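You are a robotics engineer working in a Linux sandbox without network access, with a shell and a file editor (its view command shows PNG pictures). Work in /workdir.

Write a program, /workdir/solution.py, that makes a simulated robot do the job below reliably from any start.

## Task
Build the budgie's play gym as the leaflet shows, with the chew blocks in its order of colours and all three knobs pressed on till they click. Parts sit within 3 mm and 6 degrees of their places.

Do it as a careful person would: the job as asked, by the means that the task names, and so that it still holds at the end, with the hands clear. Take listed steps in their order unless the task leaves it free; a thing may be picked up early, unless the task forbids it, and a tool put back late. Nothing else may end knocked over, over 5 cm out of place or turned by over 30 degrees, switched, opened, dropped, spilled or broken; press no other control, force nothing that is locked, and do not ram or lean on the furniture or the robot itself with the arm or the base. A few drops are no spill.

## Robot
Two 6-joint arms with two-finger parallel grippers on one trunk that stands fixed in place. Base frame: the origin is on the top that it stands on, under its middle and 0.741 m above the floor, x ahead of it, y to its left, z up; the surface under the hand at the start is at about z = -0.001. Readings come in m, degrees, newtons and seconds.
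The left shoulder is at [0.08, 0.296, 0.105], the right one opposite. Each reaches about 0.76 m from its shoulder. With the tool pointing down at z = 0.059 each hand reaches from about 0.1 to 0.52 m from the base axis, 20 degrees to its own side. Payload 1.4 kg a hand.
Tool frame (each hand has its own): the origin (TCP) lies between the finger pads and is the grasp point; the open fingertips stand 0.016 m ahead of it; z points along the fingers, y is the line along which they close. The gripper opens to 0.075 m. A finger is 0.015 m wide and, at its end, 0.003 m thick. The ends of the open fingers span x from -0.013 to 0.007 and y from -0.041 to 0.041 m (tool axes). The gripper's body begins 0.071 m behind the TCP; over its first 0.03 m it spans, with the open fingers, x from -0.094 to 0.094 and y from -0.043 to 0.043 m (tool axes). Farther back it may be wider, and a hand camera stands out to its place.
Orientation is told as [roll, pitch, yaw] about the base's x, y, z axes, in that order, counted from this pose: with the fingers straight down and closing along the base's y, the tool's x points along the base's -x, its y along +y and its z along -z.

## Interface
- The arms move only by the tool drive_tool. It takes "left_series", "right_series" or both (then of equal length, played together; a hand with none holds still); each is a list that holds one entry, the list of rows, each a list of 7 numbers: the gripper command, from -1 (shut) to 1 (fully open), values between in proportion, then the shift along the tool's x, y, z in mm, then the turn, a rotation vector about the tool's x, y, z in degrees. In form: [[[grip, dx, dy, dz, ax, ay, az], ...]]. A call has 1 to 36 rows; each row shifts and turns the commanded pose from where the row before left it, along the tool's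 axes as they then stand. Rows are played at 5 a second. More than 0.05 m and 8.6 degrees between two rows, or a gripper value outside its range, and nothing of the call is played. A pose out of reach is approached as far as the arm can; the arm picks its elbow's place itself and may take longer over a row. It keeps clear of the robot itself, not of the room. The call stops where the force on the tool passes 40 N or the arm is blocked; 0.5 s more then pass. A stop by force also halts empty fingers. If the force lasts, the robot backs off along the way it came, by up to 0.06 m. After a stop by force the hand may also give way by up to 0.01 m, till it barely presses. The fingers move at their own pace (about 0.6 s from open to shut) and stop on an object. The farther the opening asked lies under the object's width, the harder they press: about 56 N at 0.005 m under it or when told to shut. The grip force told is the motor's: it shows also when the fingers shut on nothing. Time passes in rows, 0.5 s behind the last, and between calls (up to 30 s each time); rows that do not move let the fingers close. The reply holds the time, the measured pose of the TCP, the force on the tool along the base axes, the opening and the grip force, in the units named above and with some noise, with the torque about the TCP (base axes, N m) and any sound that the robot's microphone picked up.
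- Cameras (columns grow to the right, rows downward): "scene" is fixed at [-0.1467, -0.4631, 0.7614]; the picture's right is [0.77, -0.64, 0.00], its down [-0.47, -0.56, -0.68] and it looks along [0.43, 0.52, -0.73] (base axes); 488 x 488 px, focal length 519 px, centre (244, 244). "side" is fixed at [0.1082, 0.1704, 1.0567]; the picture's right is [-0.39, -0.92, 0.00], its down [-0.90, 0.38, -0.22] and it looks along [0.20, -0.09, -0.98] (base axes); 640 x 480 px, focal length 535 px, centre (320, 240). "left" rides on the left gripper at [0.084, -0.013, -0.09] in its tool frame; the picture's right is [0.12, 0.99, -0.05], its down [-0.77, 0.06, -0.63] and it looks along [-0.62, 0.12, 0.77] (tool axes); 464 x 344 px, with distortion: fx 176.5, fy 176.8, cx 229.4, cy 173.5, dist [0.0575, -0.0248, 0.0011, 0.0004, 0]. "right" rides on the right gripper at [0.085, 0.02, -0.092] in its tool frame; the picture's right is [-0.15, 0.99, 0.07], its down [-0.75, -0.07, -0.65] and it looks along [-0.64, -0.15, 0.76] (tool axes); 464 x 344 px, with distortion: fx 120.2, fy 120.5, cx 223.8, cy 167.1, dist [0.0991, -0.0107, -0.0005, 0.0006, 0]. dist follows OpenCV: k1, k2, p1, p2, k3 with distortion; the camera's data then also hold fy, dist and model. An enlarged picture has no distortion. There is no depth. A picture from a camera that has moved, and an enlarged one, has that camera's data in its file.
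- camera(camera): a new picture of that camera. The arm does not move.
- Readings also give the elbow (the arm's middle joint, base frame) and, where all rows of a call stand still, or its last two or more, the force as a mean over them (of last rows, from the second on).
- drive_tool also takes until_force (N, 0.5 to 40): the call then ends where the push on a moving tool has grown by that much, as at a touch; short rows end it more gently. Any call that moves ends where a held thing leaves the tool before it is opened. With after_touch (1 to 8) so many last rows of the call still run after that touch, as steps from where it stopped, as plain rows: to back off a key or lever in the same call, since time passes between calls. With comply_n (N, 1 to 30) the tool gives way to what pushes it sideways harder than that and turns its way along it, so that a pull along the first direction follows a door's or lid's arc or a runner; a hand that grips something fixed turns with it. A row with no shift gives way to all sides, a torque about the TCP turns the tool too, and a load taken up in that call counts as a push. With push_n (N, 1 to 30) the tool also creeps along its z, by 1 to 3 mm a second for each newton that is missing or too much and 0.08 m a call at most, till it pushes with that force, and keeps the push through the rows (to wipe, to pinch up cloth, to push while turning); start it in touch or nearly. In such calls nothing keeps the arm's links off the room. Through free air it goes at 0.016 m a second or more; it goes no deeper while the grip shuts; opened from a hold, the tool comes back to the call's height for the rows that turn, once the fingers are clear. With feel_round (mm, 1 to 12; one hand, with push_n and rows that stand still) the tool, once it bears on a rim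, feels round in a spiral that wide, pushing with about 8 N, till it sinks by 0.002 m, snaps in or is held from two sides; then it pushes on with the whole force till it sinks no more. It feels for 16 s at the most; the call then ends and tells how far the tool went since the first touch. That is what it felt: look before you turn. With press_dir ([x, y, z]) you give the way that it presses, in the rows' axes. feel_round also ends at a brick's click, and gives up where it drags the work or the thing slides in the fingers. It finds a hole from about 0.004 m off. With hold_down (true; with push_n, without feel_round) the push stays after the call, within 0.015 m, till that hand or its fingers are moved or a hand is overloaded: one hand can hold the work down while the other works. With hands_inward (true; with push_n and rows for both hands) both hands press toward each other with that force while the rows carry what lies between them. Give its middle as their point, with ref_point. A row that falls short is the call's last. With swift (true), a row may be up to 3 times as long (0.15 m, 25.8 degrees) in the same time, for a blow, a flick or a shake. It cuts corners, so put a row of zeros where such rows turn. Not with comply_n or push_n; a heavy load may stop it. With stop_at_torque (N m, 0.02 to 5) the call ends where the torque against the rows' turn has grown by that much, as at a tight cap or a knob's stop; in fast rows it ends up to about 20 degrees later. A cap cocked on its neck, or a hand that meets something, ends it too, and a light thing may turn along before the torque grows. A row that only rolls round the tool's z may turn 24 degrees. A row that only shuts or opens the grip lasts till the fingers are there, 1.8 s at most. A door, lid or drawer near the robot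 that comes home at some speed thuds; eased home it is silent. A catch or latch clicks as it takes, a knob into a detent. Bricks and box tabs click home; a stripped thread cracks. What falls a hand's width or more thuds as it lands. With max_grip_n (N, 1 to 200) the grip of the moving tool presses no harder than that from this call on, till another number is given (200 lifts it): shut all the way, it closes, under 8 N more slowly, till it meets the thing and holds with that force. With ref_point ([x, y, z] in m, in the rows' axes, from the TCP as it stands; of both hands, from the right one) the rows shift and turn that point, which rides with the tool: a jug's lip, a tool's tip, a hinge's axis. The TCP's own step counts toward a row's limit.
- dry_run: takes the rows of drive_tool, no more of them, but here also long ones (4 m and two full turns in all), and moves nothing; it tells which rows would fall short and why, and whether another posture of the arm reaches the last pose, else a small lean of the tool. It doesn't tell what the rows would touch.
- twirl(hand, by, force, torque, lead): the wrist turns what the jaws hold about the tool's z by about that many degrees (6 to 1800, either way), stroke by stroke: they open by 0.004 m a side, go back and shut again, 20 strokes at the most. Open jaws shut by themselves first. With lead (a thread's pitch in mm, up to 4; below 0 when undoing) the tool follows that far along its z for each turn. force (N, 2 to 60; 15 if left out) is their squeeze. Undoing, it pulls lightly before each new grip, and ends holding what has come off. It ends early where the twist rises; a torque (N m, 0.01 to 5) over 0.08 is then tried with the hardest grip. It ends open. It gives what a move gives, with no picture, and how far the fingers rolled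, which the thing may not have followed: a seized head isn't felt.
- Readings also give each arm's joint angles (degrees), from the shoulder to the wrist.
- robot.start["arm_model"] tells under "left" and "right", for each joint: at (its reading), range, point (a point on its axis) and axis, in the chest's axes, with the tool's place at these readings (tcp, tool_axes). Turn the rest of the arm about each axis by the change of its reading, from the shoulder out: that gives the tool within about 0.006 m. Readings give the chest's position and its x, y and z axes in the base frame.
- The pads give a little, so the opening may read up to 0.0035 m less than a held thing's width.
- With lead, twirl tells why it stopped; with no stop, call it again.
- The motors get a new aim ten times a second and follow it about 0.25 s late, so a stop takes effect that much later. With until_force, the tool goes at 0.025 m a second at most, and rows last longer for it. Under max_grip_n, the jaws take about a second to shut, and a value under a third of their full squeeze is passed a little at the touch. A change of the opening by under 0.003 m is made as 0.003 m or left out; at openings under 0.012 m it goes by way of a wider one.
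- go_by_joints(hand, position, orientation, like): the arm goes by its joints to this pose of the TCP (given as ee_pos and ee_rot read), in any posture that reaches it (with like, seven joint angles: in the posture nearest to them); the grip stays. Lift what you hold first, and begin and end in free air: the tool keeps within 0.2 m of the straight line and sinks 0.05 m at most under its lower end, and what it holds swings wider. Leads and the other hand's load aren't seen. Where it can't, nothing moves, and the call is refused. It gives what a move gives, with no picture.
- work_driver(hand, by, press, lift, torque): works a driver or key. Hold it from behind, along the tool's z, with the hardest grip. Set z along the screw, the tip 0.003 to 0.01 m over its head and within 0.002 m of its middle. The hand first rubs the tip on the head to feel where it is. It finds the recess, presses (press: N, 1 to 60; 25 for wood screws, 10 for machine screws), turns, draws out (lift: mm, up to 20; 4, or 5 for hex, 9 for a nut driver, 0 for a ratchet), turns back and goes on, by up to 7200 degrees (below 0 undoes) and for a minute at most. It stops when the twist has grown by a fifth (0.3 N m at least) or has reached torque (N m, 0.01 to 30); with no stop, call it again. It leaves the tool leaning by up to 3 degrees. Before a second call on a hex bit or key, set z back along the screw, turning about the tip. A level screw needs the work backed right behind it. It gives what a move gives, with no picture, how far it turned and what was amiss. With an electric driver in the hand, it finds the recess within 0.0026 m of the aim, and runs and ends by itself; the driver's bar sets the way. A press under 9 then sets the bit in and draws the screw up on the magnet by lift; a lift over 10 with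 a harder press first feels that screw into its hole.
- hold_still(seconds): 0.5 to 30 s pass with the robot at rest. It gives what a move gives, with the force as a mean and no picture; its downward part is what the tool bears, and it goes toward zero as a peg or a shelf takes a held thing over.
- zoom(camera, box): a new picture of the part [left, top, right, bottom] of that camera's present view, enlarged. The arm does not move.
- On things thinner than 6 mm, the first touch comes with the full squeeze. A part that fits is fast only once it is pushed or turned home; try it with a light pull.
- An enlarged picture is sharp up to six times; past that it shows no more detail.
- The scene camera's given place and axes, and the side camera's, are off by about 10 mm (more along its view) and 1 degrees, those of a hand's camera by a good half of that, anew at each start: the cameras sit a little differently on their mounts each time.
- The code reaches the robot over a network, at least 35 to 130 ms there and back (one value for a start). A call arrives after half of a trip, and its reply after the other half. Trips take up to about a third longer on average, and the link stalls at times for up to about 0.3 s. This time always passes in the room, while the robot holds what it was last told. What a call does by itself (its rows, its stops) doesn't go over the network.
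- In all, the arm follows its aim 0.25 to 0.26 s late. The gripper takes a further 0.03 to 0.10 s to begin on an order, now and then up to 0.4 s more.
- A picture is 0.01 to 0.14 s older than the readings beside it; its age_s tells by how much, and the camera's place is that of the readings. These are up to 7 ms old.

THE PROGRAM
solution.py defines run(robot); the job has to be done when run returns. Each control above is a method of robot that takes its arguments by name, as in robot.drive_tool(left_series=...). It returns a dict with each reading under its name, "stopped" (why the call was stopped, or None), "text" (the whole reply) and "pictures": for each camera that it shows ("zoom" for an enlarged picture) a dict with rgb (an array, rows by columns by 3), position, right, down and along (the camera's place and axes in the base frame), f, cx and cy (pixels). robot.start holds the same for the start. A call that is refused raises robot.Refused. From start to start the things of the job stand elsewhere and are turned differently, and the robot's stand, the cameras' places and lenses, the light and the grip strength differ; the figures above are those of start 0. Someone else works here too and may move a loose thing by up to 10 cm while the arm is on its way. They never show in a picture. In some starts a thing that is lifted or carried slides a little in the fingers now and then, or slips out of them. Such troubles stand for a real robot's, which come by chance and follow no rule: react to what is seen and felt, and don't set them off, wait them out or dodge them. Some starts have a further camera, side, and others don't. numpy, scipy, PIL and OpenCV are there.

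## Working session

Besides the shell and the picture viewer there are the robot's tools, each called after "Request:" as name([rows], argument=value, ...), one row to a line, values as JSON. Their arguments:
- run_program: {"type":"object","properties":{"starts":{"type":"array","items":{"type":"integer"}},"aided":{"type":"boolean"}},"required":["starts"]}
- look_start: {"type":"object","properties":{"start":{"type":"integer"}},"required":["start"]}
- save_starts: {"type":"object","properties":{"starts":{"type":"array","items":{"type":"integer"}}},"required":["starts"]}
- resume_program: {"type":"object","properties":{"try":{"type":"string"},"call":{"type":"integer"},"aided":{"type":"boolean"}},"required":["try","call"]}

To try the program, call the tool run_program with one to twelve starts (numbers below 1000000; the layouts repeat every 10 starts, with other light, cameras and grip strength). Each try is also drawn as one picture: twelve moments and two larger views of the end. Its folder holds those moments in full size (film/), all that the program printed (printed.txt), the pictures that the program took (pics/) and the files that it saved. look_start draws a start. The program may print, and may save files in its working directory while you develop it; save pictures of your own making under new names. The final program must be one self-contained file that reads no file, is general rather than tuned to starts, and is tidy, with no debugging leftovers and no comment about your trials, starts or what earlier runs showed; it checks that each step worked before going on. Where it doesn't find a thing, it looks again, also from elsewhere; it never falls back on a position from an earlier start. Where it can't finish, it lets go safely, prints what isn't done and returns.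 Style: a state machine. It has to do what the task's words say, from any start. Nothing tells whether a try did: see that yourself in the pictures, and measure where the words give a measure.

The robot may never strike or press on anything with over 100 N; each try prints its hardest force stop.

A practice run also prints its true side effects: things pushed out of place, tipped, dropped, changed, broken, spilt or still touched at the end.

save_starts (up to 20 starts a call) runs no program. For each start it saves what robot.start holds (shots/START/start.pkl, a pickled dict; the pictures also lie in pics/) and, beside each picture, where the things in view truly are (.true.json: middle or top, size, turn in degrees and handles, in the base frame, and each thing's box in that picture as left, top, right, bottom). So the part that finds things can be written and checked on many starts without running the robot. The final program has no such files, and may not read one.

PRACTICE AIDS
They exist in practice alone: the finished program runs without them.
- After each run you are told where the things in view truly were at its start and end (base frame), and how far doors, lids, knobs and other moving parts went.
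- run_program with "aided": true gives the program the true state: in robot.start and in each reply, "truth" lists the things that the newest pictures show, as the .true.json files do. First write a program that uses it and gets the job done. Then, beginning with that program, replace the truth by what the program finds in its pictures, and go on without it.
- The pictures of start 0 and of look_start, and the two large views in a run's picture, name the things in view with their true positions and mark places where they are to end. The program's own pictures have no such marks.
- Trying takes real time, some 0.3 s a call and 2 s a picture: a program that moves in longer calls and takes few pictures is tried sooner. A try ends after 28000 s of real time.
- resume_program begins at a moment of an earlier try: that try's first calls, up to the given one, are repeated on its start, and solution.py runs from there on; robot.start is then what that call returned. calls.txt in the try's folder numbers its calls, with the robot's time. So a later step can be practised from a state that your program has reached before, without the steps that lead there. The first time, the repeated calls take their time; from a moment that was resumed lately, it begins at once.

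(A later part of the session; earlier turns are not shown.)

```bash
cd /workdir && cat src/a_geom.py src/b_shapes.py
```

```text
import itertools
from dataclasses import dataclass, field

import cv2
import numpy as np
from scipy.optimize import least_squares
from scipy.sparse.csgraph import dijkstra
from scipy.spatial import ConvexHull
from scipy.spatial.transform import Rotation

MM = 1e-3
DEG = np.pi / 180
X, Y, Z = np.eye(3)
HANDS = ("left", "right")


# ---------------------------------------------------------------- poses

def norm(v):
    return np.linalg.norm(v, axis=-1)


def unit(v):
    v = np.asarray(v, float)
    return v / np.maximum(norm(v), 1e-12)[..., None]


def pose(shift=(0, 0, 0), turn=(0, 0, 0)):
    """4 x 4 pose from a position and a rotation vector."""
    T = np.eye(4)
    T[:3, :3] = cv2.Rodrigues(np.array(turn, float))[0]
    T[:3, 3] = shift
    return T


def nudges(twists):
    """Poses from an array of (shift, rotation vector) rows."""
    T = np.tile(np.eye(4), (len(twists), 1, 1))
    T[:, :3, :3] = Rotation.from_rotvec(twists[:, 3:]).as_matrix()
    T[:, :3, 3] = twists[:, :3]
    return T


def spin(axis, angle):
    return pose(turn=np.asarray(axis) * angle)


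def turns(axis, count):
    """Evenly spaced turns about an axis."""
    return nudges(np.outer(np.arange(count) * 2 * np.pi / count, np.r_[0, 0, 0, axis]))


def products(firsts, seconds):
    return (np.asarray(firsts)[:, None] @ seconds).reshape(-1, 4, 4)


def inverse(T):
    return np.linalg.inv(T)


def apply(T, points):
    """Points moved by one pose, or by each of a stack of poses."""
    shift = T[:3, 3] if T.ndim == 2 else T[..., None, :3, 3]
    return np.asarray(points) @ T[..., :3, :3].swapaxes(-1, -2) + shift


def rotvec(T):
    return Rotation.from_matrix(T[..., :3, :3]).as_rotvec()


def twist(T):
    return np.concatenate([T[..., :3, 3], rotvec(T)], -1)


def between(start, end, shares):
    """Poses on the straight way from one pose to another."""
    return start @ nudges(np.outer(shares, twist(inverse(start) @ end)))


def frame_from(origin, y, z):
    T = pose(origin)
    T[:3, :3] = np.c_[np.cross(y, z), y, z]
    return T


def adjoint(T):
    """Carries a small motion, told in the frame T, over to the frame that T is told in."""
    A = np.zeros((6, 6))
    A[:3, :3] = A[3:, 3:] = T[:3, :3]
    A[:3, 3:] = np.cross(T[:3, 3], T[:3, :3].T).T
    return A


def spread(shift_mm, turn_deg):
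    """Six standard deviations of a pose; each argument is one number or three."""
    return np.r_[np.ones(3) * shift_mm * MM, np.ones(3) * turn_deg * DEG]


def leeway(shift_mm, turn_deg, about=np.eye(4)):
    """How a frame may be off: a spread along the axes of `about`, as a matrix in the frame's own axes."""
    return adjoint(about) * spread(shift_mm, turn_deg)


def shifted(T, shift):
    return pose(shift) @ T


def wrap(angle):
    return (angle + np.pi) % (2 * np.pi) - np.pi


# ---------------------------------------------------------------- arm kinematics

ARM_BASE = {"left": np.array([0.06, 0.3, 0.105]), "right": np.array([0.06, -0.3, 0.105])}
SHOULDER, UPPER_ARM, FOREARM, FOREARM_BEND, WRIST = 0.02, 0.264, 0.25224, -0.24017, 0.074
TCP_FROM_WRIST = np.array([0.044, 0.0, 0.1663])
JOINT_LOW = np.array([-140, -88, 20, -88, -88, -118]) * DEG
JOINT_HIGH = np.array([140, 118, 175, 88, 88, 118]) * DEG
STIFFNESS = np.array([80, 80, 80, 10, 10, 10])
LINK_MASSES = (1.2, 0.9, 0.45, 0.4, 0.65)


def axis_turns(axis, angles):
    """Rotation matrices about a coordinate axis, one for each angle."""
    i, j = (axis + 1) % 3, (axis + 2) % 3
    R = np.zeros(np.shape(angles) + (3, 3))
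    R[..., axis, axis] = 1
    R[..., i, i] = R[..., j, j] = np.cos(angles)
    R[..., j, i] = np.sin(angles)
    R[..., i, j] = -np.sin(angles)
    return R


def arm_chain(hand, q):
    """Tool pose, joint points and joint axes for joint angles of shape (..., 6)."""
    q = np.asarray(q, float)
    heading = axis_turns(2, q[..., 0])
    outward, across, up = heading[..., 0], heading[..., 1], heading[..., 2]
    lean = np.cumsum(q[..., 1:4], axis=-1)
    points = [ARM_BASE[hand] + 0 * up, ARM_BASE[hand] + SHOULDER * outward]
    for k, (length, bend) in enumerate(((UPPER_ARM, 0), (FOREARM, FOREARM_BEND), (WRIST, 0))):
        angle = lean[..., k, None] + bend
        points.append(points[-1] + length * (np.sin(angle) * outward + np.cos(angle) * up))
    pitched = heading @ axis_turns(1, lean[..., 2])
    T = np.zeros(q.shape[:-1] + (4, 4))
    T[..., :3, :3] = pitched @ axis_turns(0, q[..., 4]) @ axis_turns(2, q[..., 5])
    T[..., :3, 3] = points[-1] + T[..., :3, :3] @ TCP_FROM_WRIST
    T[..., 3, 3] = 1
    axes = [up, across, across, across, pitched[..., 0], T[..., :3, 2]]
    return T, np.stack(points + points[-1:], -2), np.stack(axes, -2)


def tool_pose(hand, q):
    return arm_chain(hand, q)[0]


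def joints_for(hand, T):
    """Elbow-up joint angles for tool poses of shape (..., 4, 4), whether in range or not."""
    R = T[..., :3, :3]
    wrist = T[..., :3, 3] - R @ TCP_FROM_WRIST - ARM_BASE[hand]
    heading = np.arctan2(wrist[..., 1], wrist[..., 0])
    M = axis_turns(2, -heading) @ R
    pitch = np.arctan2(-M[..., 0, 2], -M[..., 2, 2]) + np.pi
    out = np.hypot(wrist[..., 0], wrist[..., 1]) - SHOULDER - WRIST * np.sin(pitch)
    up = wrist[..., 2] - WRIST * np.cos(pitch)
    cosine = (out ** 2 + up ** 2 - UPPER_ARM ** 2 - FOREARM ** 2) / (2 * UPPER_ARM * FOREARM)
    bend = np.arccos(np.clip(cosine, -1, 1))
    shoulder = np.arctan2(out, up) - np.arctan2(FOREARM * np.sin(bend), UPPER_ARM + FOREARM * np.cos(bend))
    elbow = bend - FOREARM_BEND
    return np.stack([heading, shoulder, elbow, wrap(pitch - shoulder - elbow),
                     -np.arcsin(np.clip(M[..., 1, 2], -1, 1)), np.arctan2(M[..., 1, 0], M[..., 1, 1])], -1)


def joint_room(q):
    """How far the tightest joint is from the end of its range; negative if beyond."""
    return np.minimum(q - JOINT_LOW, JOINT_HIGH - q).min(-1)


def joint_torques(points, axes, where, force):
    """The torque that a force at a point on the hand puts on each joint."""
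    return (axes * np.cross(where[..., None, :] - points, force)).sum(-1)


def weight_torques(hand, q):
    T, points, axes = arm_chain(hand, q)
    middles = [points[..., k:k + 2, :].mean(-2) for k in range(1, 5)] + [(T @ [-0.03, 0, -0.08, 1])[..., :3]]
    return sum(joint_torques(points, axes, middle, -9.81 * mass * Z) * (np.arange(6) <= link + 1)
               for link, (middle, mass) in enumerate(zip(middles, LINK_MASSES)))


# ---------------------------------------------------------------- shapes
# A piece is (edges, clouds). An edge holds its two ends and the normals of the faces beside it and
# serves to find the outline in a picture; the convex hulls of the clouds fill the piece's volume.

def corners(xs, ys, zs):
    return np.array(list(itertools.product(xs, ys, zs)), float)


def hull_piece(points):
    hull = ConvexHull(points)
    edges = []
    for i, (face, beside) in enumerate(zip(hull.simplices, hull.neighbors)):
        for k, j in enumerate(beside):
            mine, other = hull.equations[i, :3], hull.equations[j, :3]
            if i < j and mine @ other < 0.9999:
                edges.append([*hull.points[np.delete(face, k)], mine, other])
    return np.array(edges), [hull.points]


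def box_piece(xs, ys, zs, rounding=0.0):
    sharp = corners(xs, ys, zs)
    return hull_piece(sharp + np.sign(sharp.mean(0) - sharp) * rounding)[0], [sharp]


def revolved(profile, angles):
    r, z = np.asarray(profile, float).T[..., None]
    return np.stack([r * np.cos(angles), r * np.sin(angles), z + 0 * angles], -1)


def turned_piece(profile, runs=()):
    """A profile of (radius, height), with the air on its right, turned about z; runs index its convex stretches."""
    profile = np.array(profile, float)
    way = unit(np.diff(profile, axis=0))
    angles = np.linspace(0, 2 * np.pi, 48, endpoint=False)
    points = revolved(profile, angles)
    normals = revolved(way[:, ::-1] * [1, -1], angles + angles[1] / 2)
    lengthwise = np.stack([points[:-1], points[1:], normals, np.roll(normals, 1, 1)], 2)[np.abs(way[:, 1]) > 0.01]
    around = np.stack([points[1:-1], np.roll(points[1:-1], -1, 1), normals[:-1], normals[1:]], 2)
    convex = way[:-1, 0] * way[1:, 1] > way[:-1, 1] * way[1:, 0]
    outside = way[np.abs(way[:, 1]) > 0.01, 1] > 0
    edges = np.vstack([lengthwise[outside].reshape(-1, 4, 3), around[convex].reshape(-1, 4, 3)])
    return edges, [revolved(profile[first:last + 1], angles[::3]).reshape(-1, 3) for first, last in runs]


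def hole_rim(x, y, z, radius, bevel):
    return moved(turned_piece([(radius + 5, 0), (radius + 1.2 * bevel, 0), (radius, -bevel), (radius, -5)]), pose((x, y, z)))


def slot_rim(x, y, z, length, width, bevel):
    edges = []
    for along, across, a, b in ((X, Y, length / 2, width / 2), (Y, X, width / 2, length / 2)):
        for wall in (across, -across):
            for out, down, face in ((1.2 * bevel, 0, Z), (0, bevel, -wall)):
                middle = np.array([x, y, z - down]) + (b + out) * wall
                edges.append([middle - a * along, middle + a * along, face, unit(1.2 * Z - wall)])
    return np.array(edges), []


def rod_piece(start, end, radius):
    length = norm(np.subtract(end, start))
    way = np.subtract(end, start) / length
    lean = unit(np.cross(Z, way)) * np.arccos(np.clip(way[2], -1, 1)) if way[2] > -0.9999 else np.pi * X
    return moved(turned_piece([(radius, 0), (radius, length)], [(0, 1)]), pose(start, lean))


def loft_pieces(stations):
    """Frusta between rectangles, each given as (z, x from, x to, y from, y to)."""
    rings = [corners((x0, x1), (y0, y1), (z,)) for z, x0, x1, y0, y1 in stations]
    pieces = [hull_piece(np.vstack(pair)) for pair in zip(rings, rings[1:])]
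    return [(edges[(edges[:, 0, 2] != edges[:, 1, 2]) | (edges[:, 0, 2] == stations[0][0])], clouds) for edges, clouds in pieces]


def moved(piece, T):
    edges, clouds = piece
    edges = edges @ T[:3, :3].T
    edges[:, :2] += T[:3, 3]
    return edges, [apply(T, cloud) for cloud in clouds]


class Shape:
    """Pieces drawn in millimetres, joined and scaled to metres."""

    def __init__(self, pieces, scale=1.0):
        edges = np.vstack([piece[0] for piece in pieces])
        cuts = np.ceil(norm(edges[:, 1] - edges[:, 0]) / 8).astype(int)
        index = np.concatenate([np.arange(n) for n in cuts])[:, None]
        edges = np.repeat(edges, cuts, 0)
        self.run = (edges[:, 1] - edges[:, 0]) / np.repeat(cuts, cuts)[:, None] * scale * MM
        self.start = edges[:, 0] * scale * MM + index * self.run
        self.faces = edges[:, 2:]
        self.crease = (edges[:, 2] * edges[:, 3]).sum(1) < 0.75
        hulls = [ConvexHull(cloud * scale * MM) for piece in pieces for cloud in piece[1]]
        self.solids = [np.unique(hull.equations.round(6), axis=0) for hull in hulls]
        self.points = np.vstack([hull.points[hull.vertices] for hull in hulls])
        self.low, self.high = self.points.min(0), self.points.max(0)
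        self.middle = (self.low + self.high) / 2
        self.radius = norm(self.points - self.middle).max()
        self.box = corners(*zip(self.low, self.high))
        self.skin = self.start[np.unique(np.rint(self.start / (9 * MM)), axis=0, return_index=True)[1]]

    def distance(self, points):
        """How far points, in the shape's own frame, are outside it at least."""
        return np.min([(points @ planes[:, :3].T + planes[:, 3]).max(-1) for planes in self.solids], 0)

    def hides(self, eye, points, margin):
        """Whether the shape, grown by the margin, lies between the eye and each point."""
        hidden = np.zeros(len(points), bool)
        for planes in self.solids:
            gap = planes[:, :3] @ eye + planes[:, 3] - margin
            rate = (points - eye) @ planes[:, :3].T + 1e-12
            crossing = -gap / rate
            hidden |= np.where(rate < 0, crossing, 0).max(1, initial=0) < np.where(rate > 0, crossing, 1).min(1, initial=1)
        return hidden


# ---------------------------------------------------------------- the kit, in millimetres at its nominal size

BOARD_TOP = 30
POST_HOLES, CHEW_HOLE, CUP_HOLE, SLOTS = ((-115, 58), (25, 58)), (100, 45), (92, -43), ((-55, -4), (-55, -64))
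RACK_TOP = 24
RACK_HOLES, RACK_SLOTS = ((-60, -55, 6), (0, -55, 6), (60, -55, 6)), ((0, 0, 12), (0, 50, 12))
NOTCHES, NOTCH_DEPTH = ((-36, 36), (0, 60), (36, 84)), 11
HOOK_HEIGHT, HOOK_RADIUS, WIRE_RADIUS, WIRE_SPAN = 86, 9.4, 1.4, 39
PAGE = pose((0, 0, 3), Y * 30 * DEG) @ frame_from((0, 0, 0), Z, -X)


def board_pieces():
    return ([box_piece((-140, 140), (-85, 85), (3, BOARD_TOP)), hole_rim(*CUP_HOLE, BOARD_TOP, 22.35, 0.8)]
            + [hole_rim(*hole, BOARD_TOP, 9.25, 0.8) for hole in (*POST_HOLES, CHEW_HOLE)]
            + [slot_rim(*slot, BOARD_TOP, 108.8, 10.6, 0.8) for slot in SLOTS])


def rack_pieces():
    return ([box_piece((-85, 85), (-80, 75), (0, RACK_TOP), 0.3)] + [hole_rim(*hole[:2], RACK_TOP, 10.9, 0.3) for hole in RACK_HOLES]
            + [slot_rim(*slot[:2], RACK_TOP, 112, 13.5, 0.3) for slot in RACK_SLOTS])


def plan_pieces():
    """The leaflet's picture of the board from above."""
    return [moved(box_piece((64, 177.5), (11, 79.5), (-0.1, 0)), PAGE)]


def leaflet_pieces():
    """The sheet with the lines that frame its pictures, and its stand."""
    lines = [((-201.5, v), (201.5, v)) for v in (7.3, 94, 182, 269.5)]
    lines += [((u, 7.3), (u, 269.5)) for u in (-201.5, -121.5, 40.5, 201.5)] + [((u, 94), (u, 269.5)) for u in (-40.5, 121.5)]
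    printed = np.array([[(*a, 0), (*b, 0), Z, 0.5 * Z] for a, b in lines], float), []
    stand = np.zeros((0, 4, 3)), [np.array([(x, y, z) for x, z in ((8, 0), (170, 0), (125, 200)) for y in (-140, 140)], float)]
    return [moved(piece, PAGE) for piece in (box_piece((-210, 210), (0, 300), (-2, 0)), printed)] + plan_pieces() + [stand]


def ball_pieces():
    """A tennis ball in its tray."""
    ball = turned_piece([(33 * np.sin(a), 35 - 33 * np.cos(a)) for a in np.linspace(0, np.pi, 13)], [(1, 11)])
    return [ball, (np.zeros((0, 4, 3)), rod_piece((0, 0, 0), (0, 0, 20), 70)[1])]


def side_pieces():
    rim, clouds, thick = [(-53.8, 0)], [], (-4.9, 4.9)
    for x, top in NOTCHES:
        left, right, floor = max(x - 18, -53.8), min(x + 18, 53.8), top - NOTCH_DEPTH
        rim += [(left, top), (x - 4.85, top), (x - 4.85, floor), (x + 4.85, floor), (x + 4.85, top), (right, top)]
        clouds += [corners(xs, thick, (0, z)) for xs, z in (((left, 53.8), floor), ((left, x - 4.85), top), ((x + 4.85, 53.8), top))]
    points = np.array([(x, 0, z) for x, z in rim + [(53.8, 0)]], float)
    normals = unit(np.cross(np.roll(points, -1, 0) - points, Y))
    edges = []
    for i, (here, there) in enumerate(zip(points, np.roll(points, -1, 0))):
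        edges += [[here + y * Y, there + y * Y, normals[i], np.sign(y) * Y] for y in thick]
        if np.cross(normals[i - 1], normals[i])[1] > 0:
            edges.append([here + thick[0] * Y, here + thick[1] * Y, normals[i - 1], normals[i]])
    return [(np.array(edges), clouds)]


def rung_pieces():
    upper = [(7, 21.5), (4.5, 24), (4.5, 41.1), (3.6, 42), (0, 42)]
    return [turned_piece([(r, -z) for r, z in upper[::-1]] + upper, [(1, 3), (3, 6), (6, 8)])]


def post_pieces(length, shoulder):
    return [turned_piece([(0, 0), (7.8, 0), (9, 1.2), (9, shoulder), (5, shoulder), (5, length - 1.2), (3.8, length), (0, length)],
                         [(1, 3), (4, 6)])]


def pierced_pieces(x, width, height):
    rim = hole_rim(x, 0, height / 2, 5.4, 0.75)
    return [box_piece((x - width / 2, x + width / 2), (-width / 2, width / 2), (-height / 2, height / 2), 0.25),
            rim, moved(rim, spin(X, np.pi))]


def beam_pieces():
    return pierced_pieces(70, 24, 12) + pierced_pieces(-70, 24, 12) + [rod_piece((-58, 0, 0), (58, 0, 0), 6)]


def cup_pieces():
    return [turned_piece([(0, 0), (20.7, 0), (22, 1.3), (22, 34), (18.7, 34), (18.7, 3)], [(1, 3)])]


def knob_pieces(radius, height):
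    dome = [(radius, 0.77 * height), (0.81 * radius, 0.93 * height), (0.4 * radius, height), (0, height)]
    return [turned_piece([(0, 0), (radius - 0.3, 0), (radius, 0.3)] + dome, [(1, 5)]), moved(hole_rim(0, 0, 0, 5.2, 0.8), spin(X, np.pi))]


def swing_pieces():
    bar = turned_piece([(0, -45), (6, -45), (7, -44), (7, 44), (6, 45), (0, 45)], [(1, 4)])
    hook = [(HOOK_RADIUS * np.cos(a), HOOK_HEIGHT + HOOK_RADIUS * np.sin(a)) for a in np.linspace(0, np.pi, 5)]
    path = [(0, 7), (0, 43), (HOOK_RADIUS, 63), *hook, (-HOOK_RADIUS, HOOK_HEIGHT - 5)]
    return [moved(bar, spin(Y, np.pi / 2))] + [
        rod_piece((x, *a), (x, *b), WIRE_RADIUS) for x in (-WIRE_SPAN, WIRE_SPAN) for a, b in zip(path, path[1:])]


# ---------------------------------------------------------------- the robot's own shapes, in millimetres

FINGER = np.array([(16, -5, 7, -0.15, 3), (-10.9, -28.6, 7, 0.75, 7.7), (-28, -45, 7, 1.93, 14.8), (-48, -97, 7, 3.1, 23.2)])
FINGERS = {side: Shape(loft_pieces(FINGER * [1, 1, 1, side, side])) for side in (1, -1)}
SLIDES = {side: Shape([box_piece((-97, 8), sorted((3 * side, 28 * side)), (-75, -48))]) for side in (1, -1)}
PALM = Shape([box_piece((-97, 8), (-43, 43), (-82, -58)), rod_piece((-44, 0, -200), (-44, 0, -82), 33)])
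CAMERA = Shape([box_piece((-14, 14), (-14, 14), (-28, -2))])
LIMBS = [Shape([box_piece((-38, 38), (-38, 38), (-35, length + 35))]) for length in (264, 252, 74)]
ARM_FOOT = Shape([box_piece((-45, 45), (-115, 115), (-115, -98)), rod_piece((0, 0, -105), (0, 0, 45), 55)])
POLE = Shape([rod_piece((0, 0, -10), (0, 0, 110), 62), rod_piece((0, 0, 110), (0, 0, 900), 22)])


def hand_balls():
    """Balls that fill the gripper, as rows of x, y, z, radius and the share of the opening that adds to y."""
    balls = [(x, y, -70, 14, 0) for x in (-4, -30, -58, -85) for y in (-30, 0, 30)]
    balls += [(-44, 0, -105, 34, 0), (-44, 0, -135, 34, 0)] + [(x, 0, -104, 12, 0) for x in (5, 25, 45)]
    for side in (1, -1):
        balls += [(x, 15 * side, -58, 14, side / 2) for x in (-5, -31, -58, -85)]
        for z in (14.3, 9, 3, -4, -12, -21, -32, -44):
            back, front, inner, outer = (np.interp(-z, -FINGER[:, 0], FINGER[:, k]) for k in range(1, 5))
            r = (outer - inner) / 2
            xs = np.linspace(back + 1.3 * r, front - r, 1 + int((front - back) / max(5.5, 2.6 * r)))
            balls += [(x, side * (inner + r), z, r, side / 2) for x in xs]
    return np.array(balls) * [MM, MM, MM, MM, 1]


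HAND_BALLS = hand_balls()
```

```bash
cd /workdir && cat src/c_vision.py
```

```text
# ---------------------------------------------------------------- seeing: models fitted to the edges in pictures

COLOURS = {  # hue from, to; saturation from, to
    "wood": (20, 48, 0.30, 0.72), "rack": (5, 38, 0.28, 0.75), "orange": (12, 34, 0.64, 1), "yellow": (36, 62, 0.58, 1),
    "green": (95, 155, 0.38, 1), "blue": (200, 236, 0.36, 1), "purple": (248, 305, 0.28, 1), "pink": (315, 365, 0.28, 0.60),
    "red": (342, 374, 0.62, 1), "lime": (56, 88, 0.6, 1), "white": (-180, 540, 0, 0.33)}
TONES = (np.arange(256, dtype=np.float32) / 255) ** 1.7
SLANTS = 8
CHANCE = np.random.default_rng(0)


class Frame:
    """Something with a pose in the base frame that a fit may correct."""

    def __init__(self, T):
        self.T = T


class Body(Frame):
    def __init__(self, name, shape, T=None, colour=None, margin=0.0):
        super().__init__(T)
        self.name, self.shape, self.colour, self.margin = name, shape, colour, margin

    @property
    def middle(self):
        return apply(self.T, self.shape.middle)

    @property
    def box(self):
        return apply(self.T, self.shape.box)


def hidden_by(bodies, eye, points, extra=0.0):
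    """Which of the points the bodies, grown by so much extra, hide from the eye."""
    hidden = np.zeros(len(points), bool)
    rays = points - eye
    for body in bodies:
        nearest = np.clip(rays @ (body.middle - eye) / (rays * rays).sum(1), 0, 1)
        near = ~hidden & (norm(eye + nearest[:, None] * rays - body.middle) < body.shape.radius + body.margin + extra)
        if near.any():
            local = inverse(body.T)
            hidden[near] = body.shape.hides(apply(local, eye), apply(local, points[near]), body.margin + extra)
    return hidden


class View:
    """A picture without distortion, taken by a camera that sits at `mount` on `frame`."""

    def __init__(self, picture, frame, mount=np.eye(4), blockers=()):
        self.rgb, self.f = picture["rgb"], picture["f"]
        self.centre = np.array([picture["cx"], picture["cy"]]) - 0.5
        self.size = np.array(self.rgb.shape[1::-1])
        self.frame, self.mount, self.blockers = frame, mount, list(blockers)
        self.tone = cv2.GaussianBlur(TONES[self.rgb], (0, 0), 0.7)
        self.hsv = cv2.cvtColor(cv2.GaussianBlur(self.rgb / np.float32(255), (0, 0), 0.9), cv2.COLOR_RGB2HSV)
        self.masks, self.gaps = {}, {}

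    @property
    def T(self):
        return self.frame.T @ self.mount

    def pixels(self, seen):
        """Pixels of points given in the camera's frame."""
        return seen[..., :2] / np.maximum(seen[..., 2:], 1e-4) * self.f + self.centre

    def project(self, points):
        return self.pixels(apply(inverse(self.T), points))

    def inside(self, pixels, border=3):
        return ((pixels >= border) & (pixels <= self.size - 1 - border)).all(-1)

    def rays(self, pixels):
        flat = (np.asarray(pixels, float) - self.centre) / self.f
        return np.concatenate([flat, np.ones_like(flat[..., :1])], -1) @ self.T[:3, :3].T

    def on_level(self, pixels, z):
        """Where the rays through the pixels come down to a height."""
        rays, eye = self.rays(pixels), self.T[:3, 3]
        return eye + rays * (z - eye[2]) / np.minimum(rays[..., 2:], -1e-3)

    def mask(self, colour):
        if colour not in self.masks:
            first, last, pale, deep = COLOURS[colour]
            hue, saturation, value = cv2.split(self.hsv)
            mask = ((hue - first) % 360 <= last - first) & (saturation >= pale) & (saturation <= deep) & (value > 0.07)
            if colour == "white":
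                grey = value * (1 - saturation)
                mask &= (grey > min(1.3 * np.median(grey), 0.6)) & ((saturation < 0.15) | (np.abs(hue - 124) > 46))
            self.masks[colour] = mask.astype(np.uint8)
        return self.masks[colour]

    def edge_gaps(self, colour):
        """For each slant of an edge, every pixel's distance to the next such edge that borders on the colour."""
        if colour not in self.gaps:
            contrast = 0.5 * np.log(self.tone + 0.04)
            gx, gy = cv2.Sobel(contrast, -1, 1, 0), cv2.Sobel(contrast, -1, 0, 1)
            edges = cv2.Canny((gx * 125).astype(np.int16), (gy * 125).astype(np.int16), 18, 40, L2gradient=True) > 0
            if colour:
                edges &= cv2.dilate(self.mask(colour), np.ones((5, 5), np.uint8)) > 0
            slant = np.arctan2(2 * (gx * gy).sum(2), (gx * gx - gy * gy).sum(2)) / (2 * np.pi) * SLANTS
            self.gaps[colour] = np.stack([np.minimum(cv2.distanceTransform(
                (~(edges & (np.abs((slant - k + SLANTS / 2) % SLANTS - SLANTS / 2) < 0.95))).astype(np.uint8),
                cv2.DIST_L2, 3), 250).astype(np.uint8) for k in range(SLANTS)])
        return self.gaps[colour]


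def sample(image, pixels):
    return cv2.remap(image, pixels.astype(np.float32), None, cv2.INTER_LINEAR, borderMode=cv2.BORDER_REPLICATE)


@dataclass
class Outline:
    """Points on the edges that a body shows in a view."""
    points: np.ndarray
    pixels: np.ndarray
    normals: np.ndarray
    depth: np.ndarray
    rim: np.ndarray
    shown: float  # the share of the whole outline that nothing else hides


def outline(view, body, others=(), count=250):
    shape, to_camera = body.shape, inverse(view.T) @ body.T
    facing = np.einsum("ekj,ej->ek", shape.faces, inverse(to_camera)[:3, 3] - shape.start) > 0
    rim = facing[:, 0] != facing[:, 1]
    edges = np.flatnonzero(rim | (facing[:, 0] & shape.crease))
    start = view.pixels(apply(to_camera, shape.start[edges]))
    run = view.pixels(apply(to_camera, shape.start[edges] + shape.run[edges])) - start
    ends = np.r_[0, np.cumsum(norm(run) * (view.inside(start, -20) & view.inside(start + run, -20)))]
    marks = np.arange(1, ends[-1], max(ends[-1] / count, 2))
    k = np.searchsorted(ends, marks) - 1
    points = shape.start[edges[k]] + ((marks - ends[k]) / np.diff(ends)[k])[:, None] * shape.run[edges[k]]
    seen = apply(to_camera, points)
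    pixels, normals = view.pixels(seen), unit(run[k, ::-1] * [1, -1])
    outward = view.pixels(apply(to_camera, points + 0.1 * MM * shape.faces[edges[k]].sum(1))) - pixels
    normals *= np.where((outward * normals).sum(1) < 0, -1, 1)[:, None]
    eye, others = view.T[:3, 3], [other for other in (*view.blockers, *others) if other is not body]
    whole = ~hidden_by([body], eye, apply(body.T, points), -1.1 * MM - body.margin)
    keep = whole & view.inside(pixels)
    keep[keep] = ~hidden_by(others, eye, apply(body.T, points[keep]))
    shown = keep.sum() / max(whole.sum(), 1) * view.inside(start, -20).mean()
    return Outline(points[keep], pixels[keep], normals[keep], seen[keep, 2], rim[edges[k]][keep], shown)


def edge_offsets(view, line, colour, reach):
    """For each outline point: the offset along its normal to the likeliest edge, and how clear that edge is."""
    half = int(np.ceil(reach.max())) + 3
    steps = np.arange(-half, half + 0.1, 0.5)
    track = line.pixels[:, None] + steps[:, None] * line.normals[:, None]
    aside = 1.2 * (line.normals[:, ::-1] * [1, -1])[:, None]
    left, middle, right = (sample(view.tone, track + k * aside) for k in (-1, 0, 1))
    across = norm((left + middle + right)[:, 3:] - (left + middle + right)[:, :-3]) / 4.5
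    along = norm((right - left)[:, 1:-2] + (right - left)[:, 2:-1]) / 4.8
    steps = steps[2:-3] + 0.25
    before, peak, after = across[:, :-2], across[:, 1:-1], across[:, 2:]
    level = 2 * (middle[:, 2:-3].mean(2) + 0.04)
    strength = np.maximum((peak - 1.5 * along[:, 1:-1]) / level - 0.012, 0) * (peak >= before) * (peak > after)
    clarity = strength / (strength + 0.04)
    if colour:
        tinted = cv2.dilate(sample(view.mask(colour), track - 2 * line.normals[:, None]), np.ones((1, 5), np.uint8))
        either = cv2.dilate(tinted, np.ones((1, 9), np.uint8), anchor=(0, 0))
        clarity = clarity * (0.3 + 0.7 * np.where(line.rim[:, None], tinted, either)[:, 2:-3])
    best = np.arange(len(peak)), (clarity * np.maximum(1 - (steps / (reach[:, None] + 1)) ** 2, 0) ** 2).argmax(1)
    fine = (before - after)[best] / np.minimum((before - 2 * peak + after)[best], -1e-6) / 4
    return steps[best[1]] + np.clip(fine, -0.25, 0.25), clarity[best] * (best[1] > 0)


@dataclass
class Link:
    """What is known of a frame beforehand: its pose on its parent (the base, if none) and how sure that is."""
    frame: Frame
    leeway: np.ndarray
    parent: Frame = None
    mean: np.ndarray = None

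    def __post_init__(self):
        if self.mean is None:
            self.mean = self.relative()

    def relative(self):
        return inverse(self.parent.T) @ self.frame.T if self.parent else self.frame.T


class Fit:
    """Moves the linked frames till the bodies' outlines lie on the edges in the views."""

    def __init__(self, pairs, links, others=(), stages=(2.0, 1.0, 0.5, 0.2, 0.0)):
        self.pairs, self.links, self.others = pairs, links, others
        self.slots = {link.frame: slice(6 * i, 6 * i + 6) for i, link in enumerate(links)}
        prior = self.priors()[0]
        doubt = np.linalg.inv(prior.T @ prior)
        for stage in stages:
            self.matches = [match for pair in pairs if (match := self.match(*pair, doubt * stage ** 2))]
            for _ in range(3):
                self.step()

    def priors(self):
        J, errors = np.zeros((6 * len(self.links),) * 2), []
        for link in self.links:
            rows, weight = self.slots[link.frame], inverse(link.leeway)
            J[rows, rows] = weight
            if link.parent in self.slots:
                J[rows, self.slots[link.parent]] = -weight @ adjoint(inverse(link.relative()))
            errors.append(weight @ twist(inverse(link.relative()) @ link.mean))
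        return J, np.concatenate(errors)

    def slopes(self, view, body, line):
        """The outline's pixels, and how they move along their normals as each frame moves."""
        to_camera = inverse(view.T) @ body.T
        seen = apply(to_camera, line.points)
        pull = np.c_[line.normals, -(line.normals * seen[:, :2]).sum(1) / seen[:, 2]] * view.f / seen[:, 2:]
        pull = pull @ to_camera[:3, :3]
        own = np.c_[pull, np.cross(line.points, pull)]
        J = np.zeros((len(seen), 6 * len(self.links)))
        if body in self.slots:
            J[:, self.slots[body]] += own
        if view.frame in self.slots:
            J[:, self.slots[view.frame]] -= own @ adjoint(inverse(body.T) @ view.frame.T)
        return view.pixels(seen), J

    def match(self, view, body, doubt):
        line = outline(view, body, self.others)
        if len(line.points) < 8:
            return None
        J = self.slopes(view, body, line)[1]
        noise = np.hypot(0.85 if body.name == "leaflet" else 0.35, 0.15 * MM * view.f / line.depth)
        reach = np.clip(np.sqrt(np.einsum("ij,jk,ik->i", J, doubt, J)) + 3 * noise, 1.5, 22)
        offsets, clarity = edge_offsets(view, line, body.colour, reach)
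        return view, body, line, line.pixels + offsets[:, None] * line.normals, clarity, noise, reach

    def step(self):
        J, errors = self.priors()
        H, g = J.T @ J, J.T @ errors
        self.support = {}
        for view, body, line, found, clarity, noise, reach in self.matches:
            pixels, J = self.slopes(view, body, line)
            errors = ((found - pixels) * line.normals).sum(1)
            weights = clarity / (1 + (errors / (0.5 * reach)) ** 2) ** 2 / noise ** 2 * 0.15
            H, g = H + J.T @ (weights[:, None] * J), g + J.T @ (weights * errors)
            self.support[view, body] = (np.abs(errors) < 0.5 + 2 * noise) & (clarity > 0.2)
        self.covariance = np.linalg.inv(H)
        change = self.covariance @ g
        for frame, rows in self.slots.items():
            frame.T = frame.T @ pose(change[rows][:3], change[rows][3:])

    def share(self, body, frame=None):
        """The share of a body's outline that lies on edges, in all views or in those taken from one frame."""
        hits = [hit for (view, seen), hit in self.support.items() if seen is body and frame in (None, view.frame)]
        return np.concatenate(hits).sum() / (sum(map(len, hits)) + 10) if hits else 0.0

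    def doubt(self, frame, point, other=None):
        """The standard deviation of a point of a frame along its worst direction, relative to another frame."""
        J = np.zeros((3, len(self.covariance)))
        for node, sign in ((frame, 1), (other, -1)):
            if node in self.slots:
                J[:, self.slots[node]] = sign * adjoint(pose(-apply(frame.T, point)) @ node.T)[:3]
        return np.sqrt(np.linalg.eigvalsh(J @ self.covariance @ J.T)[-1])


def search(pairs, frame, starts, room, others=(), count=500, depth=np.zeros(3)):
    """Tries many poses of a frame around the starts and leaves it at the best. They spread by the leeway `room`
    and along the base frame's vector `depth`."""

    def lines_at(T):
        frame.T = T
        lines = [(view, body, outline(view, body, others, 70)) for view, body in pairs]
        return [entry for entry in lines if len(entry[2].points) >= 8]

    def misfit(poses, lines, blur):
        total, points = np.full(len(poses), 6.0), 10
        for view, body, line in lines:
            to_camera = inverse(view.T) @ poses if body is frame else inverse(poses @ view.mount) @ body.T
            pixels = view.pixels(apply(to_camera, line.points))
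            if (view, body) not in scatter:
                scatter[view, body] = np.median(norm(pixels - pixels[0]))
            tolerance = np.clip(blur * scatter[view, body], 2.5, 30)
            slant = np.rint(np.arctan2(line.normals[:, 1], line.normals[:, 0]) / np.pi * SLANTS).astype(int) % SLANTS
            at = np.clip(np.rint(pixels), 0, view.size - 1).astype(int)
            gaps = np.minimum(view.edge_gaps(body.colour)[slant, at[..., 1], at[..., 0]] / tolerance, 1)
            total, points = total + np.where(view.inside(pixels, 0), gaps, 0.8).sum(1), points + len(slant)
        return total / points

    scatter, free = {}, np.r_[room.any(0), depth.any()]
    tips = [(1.0, T, T, np.zeros(7)) for T in starts]
    for width, keep in ((1.0, 8), (0.35, 5), (0.15, 3), (0.06, 2), (0.025, 1)):
        tried = []
        for _, _, origin, away in tips:
            number = count * max(1, 6 // len(tips)) if width == 1 else 200
            aways = away + np.vstack([np.zeros(7), CHANCE.normal(size=(number, 7)) * free * width])
            poses = origin @ nudges(aways[:, :6] @ room.T)
            poses[:, :3, 3] += aways[:, 6:] * depth
            costs = misfit(poses, lines_at(poses[0]), 0.35 * width) + 0.004 * (aways ** 2).sum(1)
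            tried += [(costs[i], poses[i], origin, aways[i]) for i in np.argsort(costs)[:max(1, keep // len(tips))]]
        tips = sorted(tried, key=lambda tip: tip[0])[:keep]
    frame.T = tips[0][1]


def camera_pose(picture):
    T = pose(picture["position"])
    T[:3, :3] = Rotation.from_matrix(np.c_[picture["right"], picture["down"], picture["along"]]).as_matrix()
    return T
```

```bash
cd /workdir && cat src/d_rig.py src/e_arm.py src/f_parts.py
```

```text
# ---------------------------------------------------------------- calibration

FIXED_CAMERAS = ("scene", "side")
ARM_ERRORS = np.r_[spread(3, 0.4), spread(1.5, 0.3), np.full(6, 2 * DEG), np.array([0.1, 0.1, 0.1, 1, 1.5, 1]) * DEG,
                   np.array([0.1, 0.1, 0.1, 0.3, 0.5, 0.3]) * DEG]


class Rig:
    """The errors of the arms' readings and of the cameras' places, the table's height and the kit's size,
    as far as sightings of the board tell them."""

    SPREADS = {"left": ARM_ERRORS, "right": ARM_ERRORS, "scene": spread([10, 10, 20], 1), "side": spread([10, 10, 20], 1),
               "stand": [DEG, DEG], "scale": [0.05], "board": [1, 1, 0.008, 10]}

    def __init__(self):
        self.known = {name: np.zeros(len(values)) for name, values in self.SPREADS.items()}
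        self.sightings = {}

    @property
    def scale(self):
        return 1 + self.known["scale"][0]

    @property
    def table(self):
        return self.known["board"][2] - 0.003

    @property
    def board(self):
        x, y, _, yaw = self.known["board"]
        return pose((x, y, self.table), yaw * Z)

    def true_pose(self, camera, told):
        """Where a tool is, given its joints' readings, or a fixed camera, given its stated pose."""
        errors = self.known[camera].reshape(-1, 6)
        if camera in FIXED_CAMERAS:
            return told @ pose(*errors.reshape(2, 3))
        foot, tool, zero, bend, play = errors
        load = weight_torques(camera, told)
        joints = told + zero + bend * load + play * np.tanh(load / 0.03)
        stand = pose(foot[:3], foot[3:] + np.r_[self.known["stand"], 0])
        return stand @ tool_pose(camera, joints) @ pose(tool[:3], tool[3:])

    def readings(self, hand, q, rounds=3):
        """What the joints read when they truly stand at q."""
        told = q
        for _ in range(rounds):
            told = told + wrap(q - joints_for(hand, self.true_pose(hand, told)))
        return told

    def add(self, camera, told, frame, board, covariance, scale, eye):
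        """Notes that a board of that scale lay at `board` as seen from the tool or fixed camera at `frame`,
        whose lens sits at `eye`, and fits all errors anew."""
        if not self.sightings:
            self.known["board"] = np.r_[board[:2, 3], 0, np.arctan2(board[1, 0], board[0, 0])]
        seen = inverse(frame) @ board
        weight = inverse(np.linalg.cholesky(covariance + leeway(0.5, 0.12) ** 2))
        self.sightings.setdefault(camera, []).append((told, seen, weight, scale, eye))
        self.solve()

    def solve(self):
        spreads = np.concatenate(list(self.SPREADS.values()))
        cuts = np.cumsum([len(values) for values in self.SPREADS.values()])[:-1]
        stacks = {camera: [np.array(column) for column in zip(*rows)] for camera, rows in self.sightings.items()}

        def misses(x):
            self.known = dict(zip(self.SPREADS, np.split(x * spreads, cuts)))
            parts = [x]
            for camera, (told, seen, weight, scale, eye) in stacks.items():
                seen = seen.copy()
                seen[:, :3, 3] = eye + (seen[:, :3, 3] - eye) * (self.scale / scale)[:, None]
                miss = twist(seen @ inverse(self.board) @ self.true_pose(camera, told))
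                miss = np.einsum("nij,nj->ni", weight, miss)
                parts.append((miss / (1 + (miss ** 2).sum(1, keepdims=True) / 25) ** 0.3).ravel())
            return np.concatenate(parts)

        start = np.concatenate(list(self.known.values())) / spreads
        misses(least_squares(misses, start, x_scale="jac", max_nfev=4).x)


# ---------------------------------------------------------------- moving an arm

WIDE_OPEN = 0.075
ROW_TIME = 0.2


class Setback(Exception):
    """Something did not go as planned; the state machine takes stock and tries again."""


class Arm:
    """One arm. Its poses and joint angles are true ones, unless they are called readings or commands."""

    def __init__(self, robot, hand, rig):
        self.robot, self.hand, self.rig = robot, hand, rig
        self.note(robot.start)
        self.command, self.opening = self.reading, WIDE_OPEN
        self.told_mount = inverse(tool_pose(hand, self.reading)) @ camera_pose(robot.start["pictures"][hand])
        self.mount = self.told_mount
        self.drag, self.sag = np.array([0.3, 0.25, 0.25, 0.65, 0.6, 0.7]) * DEG, np.zeros(6)
        self.held, self.hold = None, None

    def note(self, reply):
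        T = pose(reply[f"{self.hand}_ee_pos"])
        T[:3, :3] = Rotation.from_euler("xyz", reply[f"{self.hand}_ee_rot"], degrees=True).as_matrix() * [-1, 1, -1]
        self.reading, self.width, self.reply = joints_for(self.hand, T), reply[f"{self.hand}_width"], reply

    @property
    def T(self):
        return self.rig.true_pose(self.hand, self.reading)

    @property
    def q(self):
        return joints_for(self.hand, self.T)

    def room(self, q):
        """How far the readings of the tightest joint are from the end of its range."""
        return joint_room(self.rig.readings(self.hand, q, 1))

    def gripper(self, T):
        """The fingers, then the rest of the gripper, with the tool at T."""
        return [Body("gripper", shapes[side], T @ pose(side * self.width / 2 * Y), margin=0.7 * MM)
                for shapes in (FINGERS, SLIDES) for side in (1, -1)] + [Body("gripper", PALM, T, margin=3 * MM)]

    def bodies(self):
        T, points, axes = arm_chain(self.hand, self.q)
        limbs = [Body("arm", limb, frame_from(points[k], axes[1], unit(points[k + 1] - points[k])), margin=8 * MM)
                 for k, limb in enumerate(LIMBS, 1)]
        return self.gripper(T) + limbs + [Body("camera", CAMERA, T @ self.mount)]

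    def balls(self, q, width, laden=False):
        """Centres and radii of balls that fill the hand, its load and the forearm, and their distances from the upper arm."""
        T, points, _ = arm_chain(self.hand, q)
        own = np.vstack([HAND_BALLS, [*apply(self.mount, -0.013 * Z), 0.024, 0]])
        if laden and self.held:
            own = np.vstack([own, np.pad(apply(self.hold, self.held.shape.skin), ((0, 0), (0, 2)))])
        centres = apply(T, own[:, :3]) + T[:, None, :3, 1] * (np.reshape(width, (-1, 1)) * own[:, 4])[..., None]
        shoulder, upper = points[:, 1:2], points[:, 2:3] - points[:, 1:2]
        along = np.clip(((centres - shoulder) * upper).sum(-1, keepdims=True) / UPPER_ARM ** 2, 0, 1)
        apart = norm(centres - shoulder - along * upper) - 0.05
        forearm = points[:, 2:3] + np.linspace(0, 1, 6)[:, None] * (points[:, 3:4] - points[:, 2:3])
        return (np.concatenate([centres, forearm, points[:, 4:5]], 1), np.r_[own[:, 3], np.full(7, 0.05)],
                np.pad(apart, ((0, 0), (0, 7)), constant_values=1))

    def steps(self, path):
        """The tool's shift and turn from each set of joint angles to the next."""
        poses = tool_pose(self.hand, path)
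        return twist(inverse(poses[:-1]) @ poses[1:])

    def play(self, commands, **options):
        """Sends a row for each set of commanded joint angles, or several where one would be too long."""
        stops = np.vstack([self.command, commands])
        cuts = 1 + (norm(self.steps(stops).reshape(-1, 2, 3)) / [0.047, 8.1 * DEG]).max(1).astype(int)
        commands = np.vstack([np.linspace(a, b, cut + 1)[1:] for a, b, cut in zip(stops, stops[1:], cuts)])
        rows = np.insert(self.steps(np.vstack([self.command, commands])) / spread(1, 1), 0, 2 * self.opening / WIDE_OPEN - 1, 1)
        for first in range(0, len(rows), 36):
            self.note(self.robot.drive_tool(**{f"{self.hand}_series": [rows[first:first + 36].tolist()]}, **options))
            self.command = commands[:first + 36][-1]
            if self.held:
                self.held.T = self.T @ self.hold
            if self.reply["stopped"] or "out of reach" in self.reply["text"]:
                self.command = self.reading
                raise Setback(self.reply["stopped"] or "a pose was out of reach")

    def slack(self, readings, ways):
        """How far the commands must lead the readings to overcome the joints' friction."""
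        return self.sag + ways * (self.drag + 0.13 * DEG * np.abs(weight_torques(self.hand, readings)))

    def commands_for(self, path):
        """Commands that take the joints along a path, and the way in which each joint moves last (0 if it stays)."""
        readings = self.rig.readings(self.hand, path)
        turning, way, ways = self.reading, np.zeros(6), []
        for reading in readings:
            way = np.where(np.abs(reading - turning) > 0.1 * DEG, np.sign(reading - turning), way)
            turning = np.where((reading - turning) * way > 0, reading, turning)
            ways.append(way)
        ways = np.array(ways)
        return np.where(ways != 0, readings + self.slack(readings, ways), self.command), way

    def follow(self, path, **options):
        """Moves through free air along a path of joint angles, and learns the joints' friction from where they stop."""
        before = self.reading
        commands, way = self.commands_for(path)
        self.play(np.vstack([commands, commands[-1]]), **options)
        miss = (self.command - self.reading - self.slack(self.reading, way)) * (np.abs(self.reading - before) > 1.5 * DEG)
        miss = np.clip(miss, -0.6 * DEG, 0.6 * DEG)
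        self.sag, self.drag = self.sag + 0.15 * miss, np.maximum(self.drag + 0.15 * way * miss, 0)

    def paced(self, path, speed):
        """Picks rows from a fine path so that the tool speeds up and slows down gently."""
        steps = self.steps(path)
        marks = np.r_[0, np.cumsum(np.maximum(norm(steps[:, :3]), 0.38 * norm(steps[:, 3:])) + 1e-9)]
        count = int(np.ceil(marks[-1] / (speed * ROW_TIME) + 1.7))
        strides = np.minimum(np.minimum(np.arange(1, count + 1) / 2, (np.arange(count, 0, -1) - 0.5) / 2.5), 1)
        return np.stack([np.interp(np.cumsum(strides) / strides.sum() * marks[-1], marks, joint) for joint in path.T], 1)

    def line(self, *poses):
        """A fine path of joint angles from here through the poses."""
        legs = [between(a, b, np.linspace(0, 1, 12)) for a, b in zip((self.T, *poses), poses)]
        return joints_for(self.hand, np.concatenate(legs))

    def glide(self, *poses, speed=0.06):
        self.follow(self.paced(self.line(*poses), speed))

    def settle(self, T, point=np.zeros(3), within=1.0 * MM, tries=3):
        """Corrects till a point of the tool is where it would be with the tool at T."""
        for _ in range(tries):
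            if norm(apply(self.T, point) - apply(T, point)).max() < within:
                return
            self.glide(T)

    def grip(self, opening):
        self.opening = float(np.clip(opening, 0, WIDE_OPEN))
        self.play(self.command[None])


# ---------------------------------------------------------------- the things on the table, and how they can be gripped

UPRIGHT = np.eye(4)
LEANS = (-30, -15, 0, 10, 20, 30, 40)
STEEP_LEANS = (-60, -45, 50, 60, 75)


@dataclass
class Grip:
    T: np.ndarray  # the tool's pose on the part
    width: float
    cost: float


def pinches(scale, point, across, down, width, depth, leans=LEANS, cants=(0,), cost=0.0):
    """Grips that close along `across` on a point, with the fingertips `depth` farther down than it.
    They lean about the closing line; on a round rod they may also cant about the rod."""
    grips = []
    for lean, cant in itertools.product(np.multiply(leans, DEG), np.multiply(cants, DEG)):
        spare = depth * scale - 6 * abs(np.sin(lean)) - width / 2 * abs(np.sin(cant))
        overlap = np.clip(spare / max(np.cos(lean), 0.5), 3, 15)
        T = frame_from(np.multiply(point, scale * MM), across, down) @ spin(X, cant) @ spin(Y, -lean)
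        awkward = cost + 0.8 * (lean - 10 * DEG) ** 2 + 12 * cant ** 2
        grips.append(Grip(T @ pose((-MM, 0, (overlap - 16) * MM)), width * scale * MM, awkward))
    return grips


class Kind:
    """What things of one kind share. Of the ways that it may rest on a level top, the first is the usual one;
    `patch` is the size in square millimetres that its colour shows in a picture, around the point `anchor`,
    and `mark` is the piece of it that is looked for first."""

    def __init__(self, scale, pieces, patch, symmetries=(UPRIGHT,), rests=(UPRIGHT,), grips=(), anchor=None, mark=None):
        self.shape, self.mark, self.patch = Shape(pieces, scale), Shape(mark or pieces, scale), patch * MM ** 2
        self.symmetries, self.grips = np.array(symmetries), [grip for group in grips for grip in group]
        self.anchor = self.shape.middle if anchor is None else np.multiply(anchor, scale * MM)
        self.rests = [shifted(T, -np.r_[apply(T, self.anchor)[:2], apply(T, self.shape.points)[:, 2].min()]) for T in rests]


def kit(s):
    """The kinds of things by name, at the scale s."""
    lying, over, all_round, ways = spin(X, np.pi / 2), spin(X, np.pi), turns(Z, 24), (1, -1)
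    every_lean, high_leans = LEANS + STEEP_LEANS, (-60, -30, -15, 0, 15, 30, 40, 50, 60, 75, 90)

    def knob(radius, height):
        grips = [pinches(s, (0, 0, 0.5 * height), Y, -Z, 2 * radius, 0.5 * height - 3, every_lean),
                 pinches(s, (0, 0, 0.4 * height), Y, Z, 2 * radius, 7, (-45, -30, 40, 50, 60), cost=1)]
        return Kind(s, knob_pieces(radius, height), 3.6 * radius ** 2, all_round, (UPRIGHT, lying, over), grips)

    return {
        "board": Kind(s, board_pieces(), 36000, anchor=(0, 0, 24)),
        "rack": Kind(s, rack_pieces(), 15000, anchor=(0, -2, 18), mark=rack_pieces()[:1]),
        "leaflet": Kind(s, leaflet_pieces(), 5500, anchor=apply(PAGE, (120.7, 45, 0)), mark=plan_pieces()),
        "ball": Kind(1, ball_pieces(), 3200, all_round, anchor=(0, 0, 35)),
        "ladder side": Kind(s, side_pieces(), 4500, rests=(lying, inverse(lying), UPRIGHT), anchor=(10, 0, 32), grips=[
            *(pinches(s, point, way * Y, -Z, 9.8, 14, every_lean) for way in ways for point in ((32, 0, 62), (8, 0, 40))),
            *(pinches(s, (35.9, 0, 76), way * X, -Z, 35.8, 12, every_lean, cost=0.3) for way in ways)]),
        "rung": Kind(s, rung_pieces(), 900, products(all_round, turns(Y, 2)), (lying,), [
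            pinches(s, (0, 0, -z), X, -Y, 14, 5.5, cost=z / 40) for z in (2, 7, 12)]),
        "chew post": Kind(s, post_pieces(116.5, 34), 1300, all_round, (lying,), [
            *(pinches(s, (0, 0, z), Y, -Z, 10, 14, high_leans, cost=z / 100) for z in (65, 85, 103)),
            pinches(s, (0, 0, 70), Y, -Z, 10, 8, (-75, -60, 60, 75), cost=1.5)]),
        "swing post": Kind(s, post_pieces(192, 170), 3000, all_round, (lying,), [
            *(pinches(s, (0, 0, z), Y, -Z, 18, 14, high_leans, cost=z / 100) for z in (100, 120, 140, 158)),
            pinches(s, (0, 0, 110), Y, -Z, 18, 8, (-75, -60, 60, 75, 90), cost=2)]),
        "cup": Kind(s, cup_pieces(), 1100, all_round, (UPRIGHT, lying, over), [
            pinches(s, (0, 0, 27), Y, -Z, 44, 11, every_lean), pinches(s, (0, 0, 10), Y, Z, 44, 11, every_lean, cost=1)]),
        "block": Kind(s, pierced_pieces(0, 30, 18), 1000, products(turns(Z, 4), turns(X, 2)), (UPRIGHT, lying), [
            pinches(s, (0, 0, 3), Y, -Z, 30, 9, every_lean)]),
        "purple knob": knob(10, 20.5),
        "red knob": knob(12, 24),
        "beam": Kind(s, beam_pieces(), 2300, products(turns(Z, 2), turns(X, 2)), (UPRIGHT, lying), [
            pinches(s, (x, 0, 0), Y, -Z, 12, 5, cants=(-18, -9, 0, 9, 18), cost=abs(x) / 60) for x in (0, 30)]),
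        "swing": Kind(s, swing_pieces(), 1100, rests=(spin(X, -86.5 * DEG), spin(X, 87.4 * DEG)), anchor=(0, 0, 0), grips=[
            *(pinches(s, (0, 0, 0), way * Z, face * Y, 14, 5.5, cants=(-18, 0, 18)) for way in ways for face in ways),
            *(pinches(s, (x, 0, 28), way * X, face * Y, 2.8, 7, cost=0.5) for way in ways for face in ways for x in (-WIRE_SPAN, WIRE_SPAN))])}


class Thing(Body):
    """A thing of the job. Its pose is None while it is not found; `base` is the board or rack that carries it."""

    def __init__(self, name, colour):
        super().__init__(name, None, colour=colour)
        self.kind, self.base = None, None


BLOCK_COLOURS = ("blue", "orange", "green", "pink")
THINGS = ([("board", "wood"), ("rack", "rack"), ("leaflet", None), ("ball", "lime")]
          + [("ladder side", "green")] * 2 + [("rung", "wood")] * 3 + [("swing post", "wood")] * 2 + [("red knob", "red")] * 2
          + [("block", colour) for colour in BLOCK_COLOURS]
          + [("chew post", "wood"), ("beam", "wood"), ("cup", "white"), ("purple knob", "purple"), ("swing", "yellow")])
```

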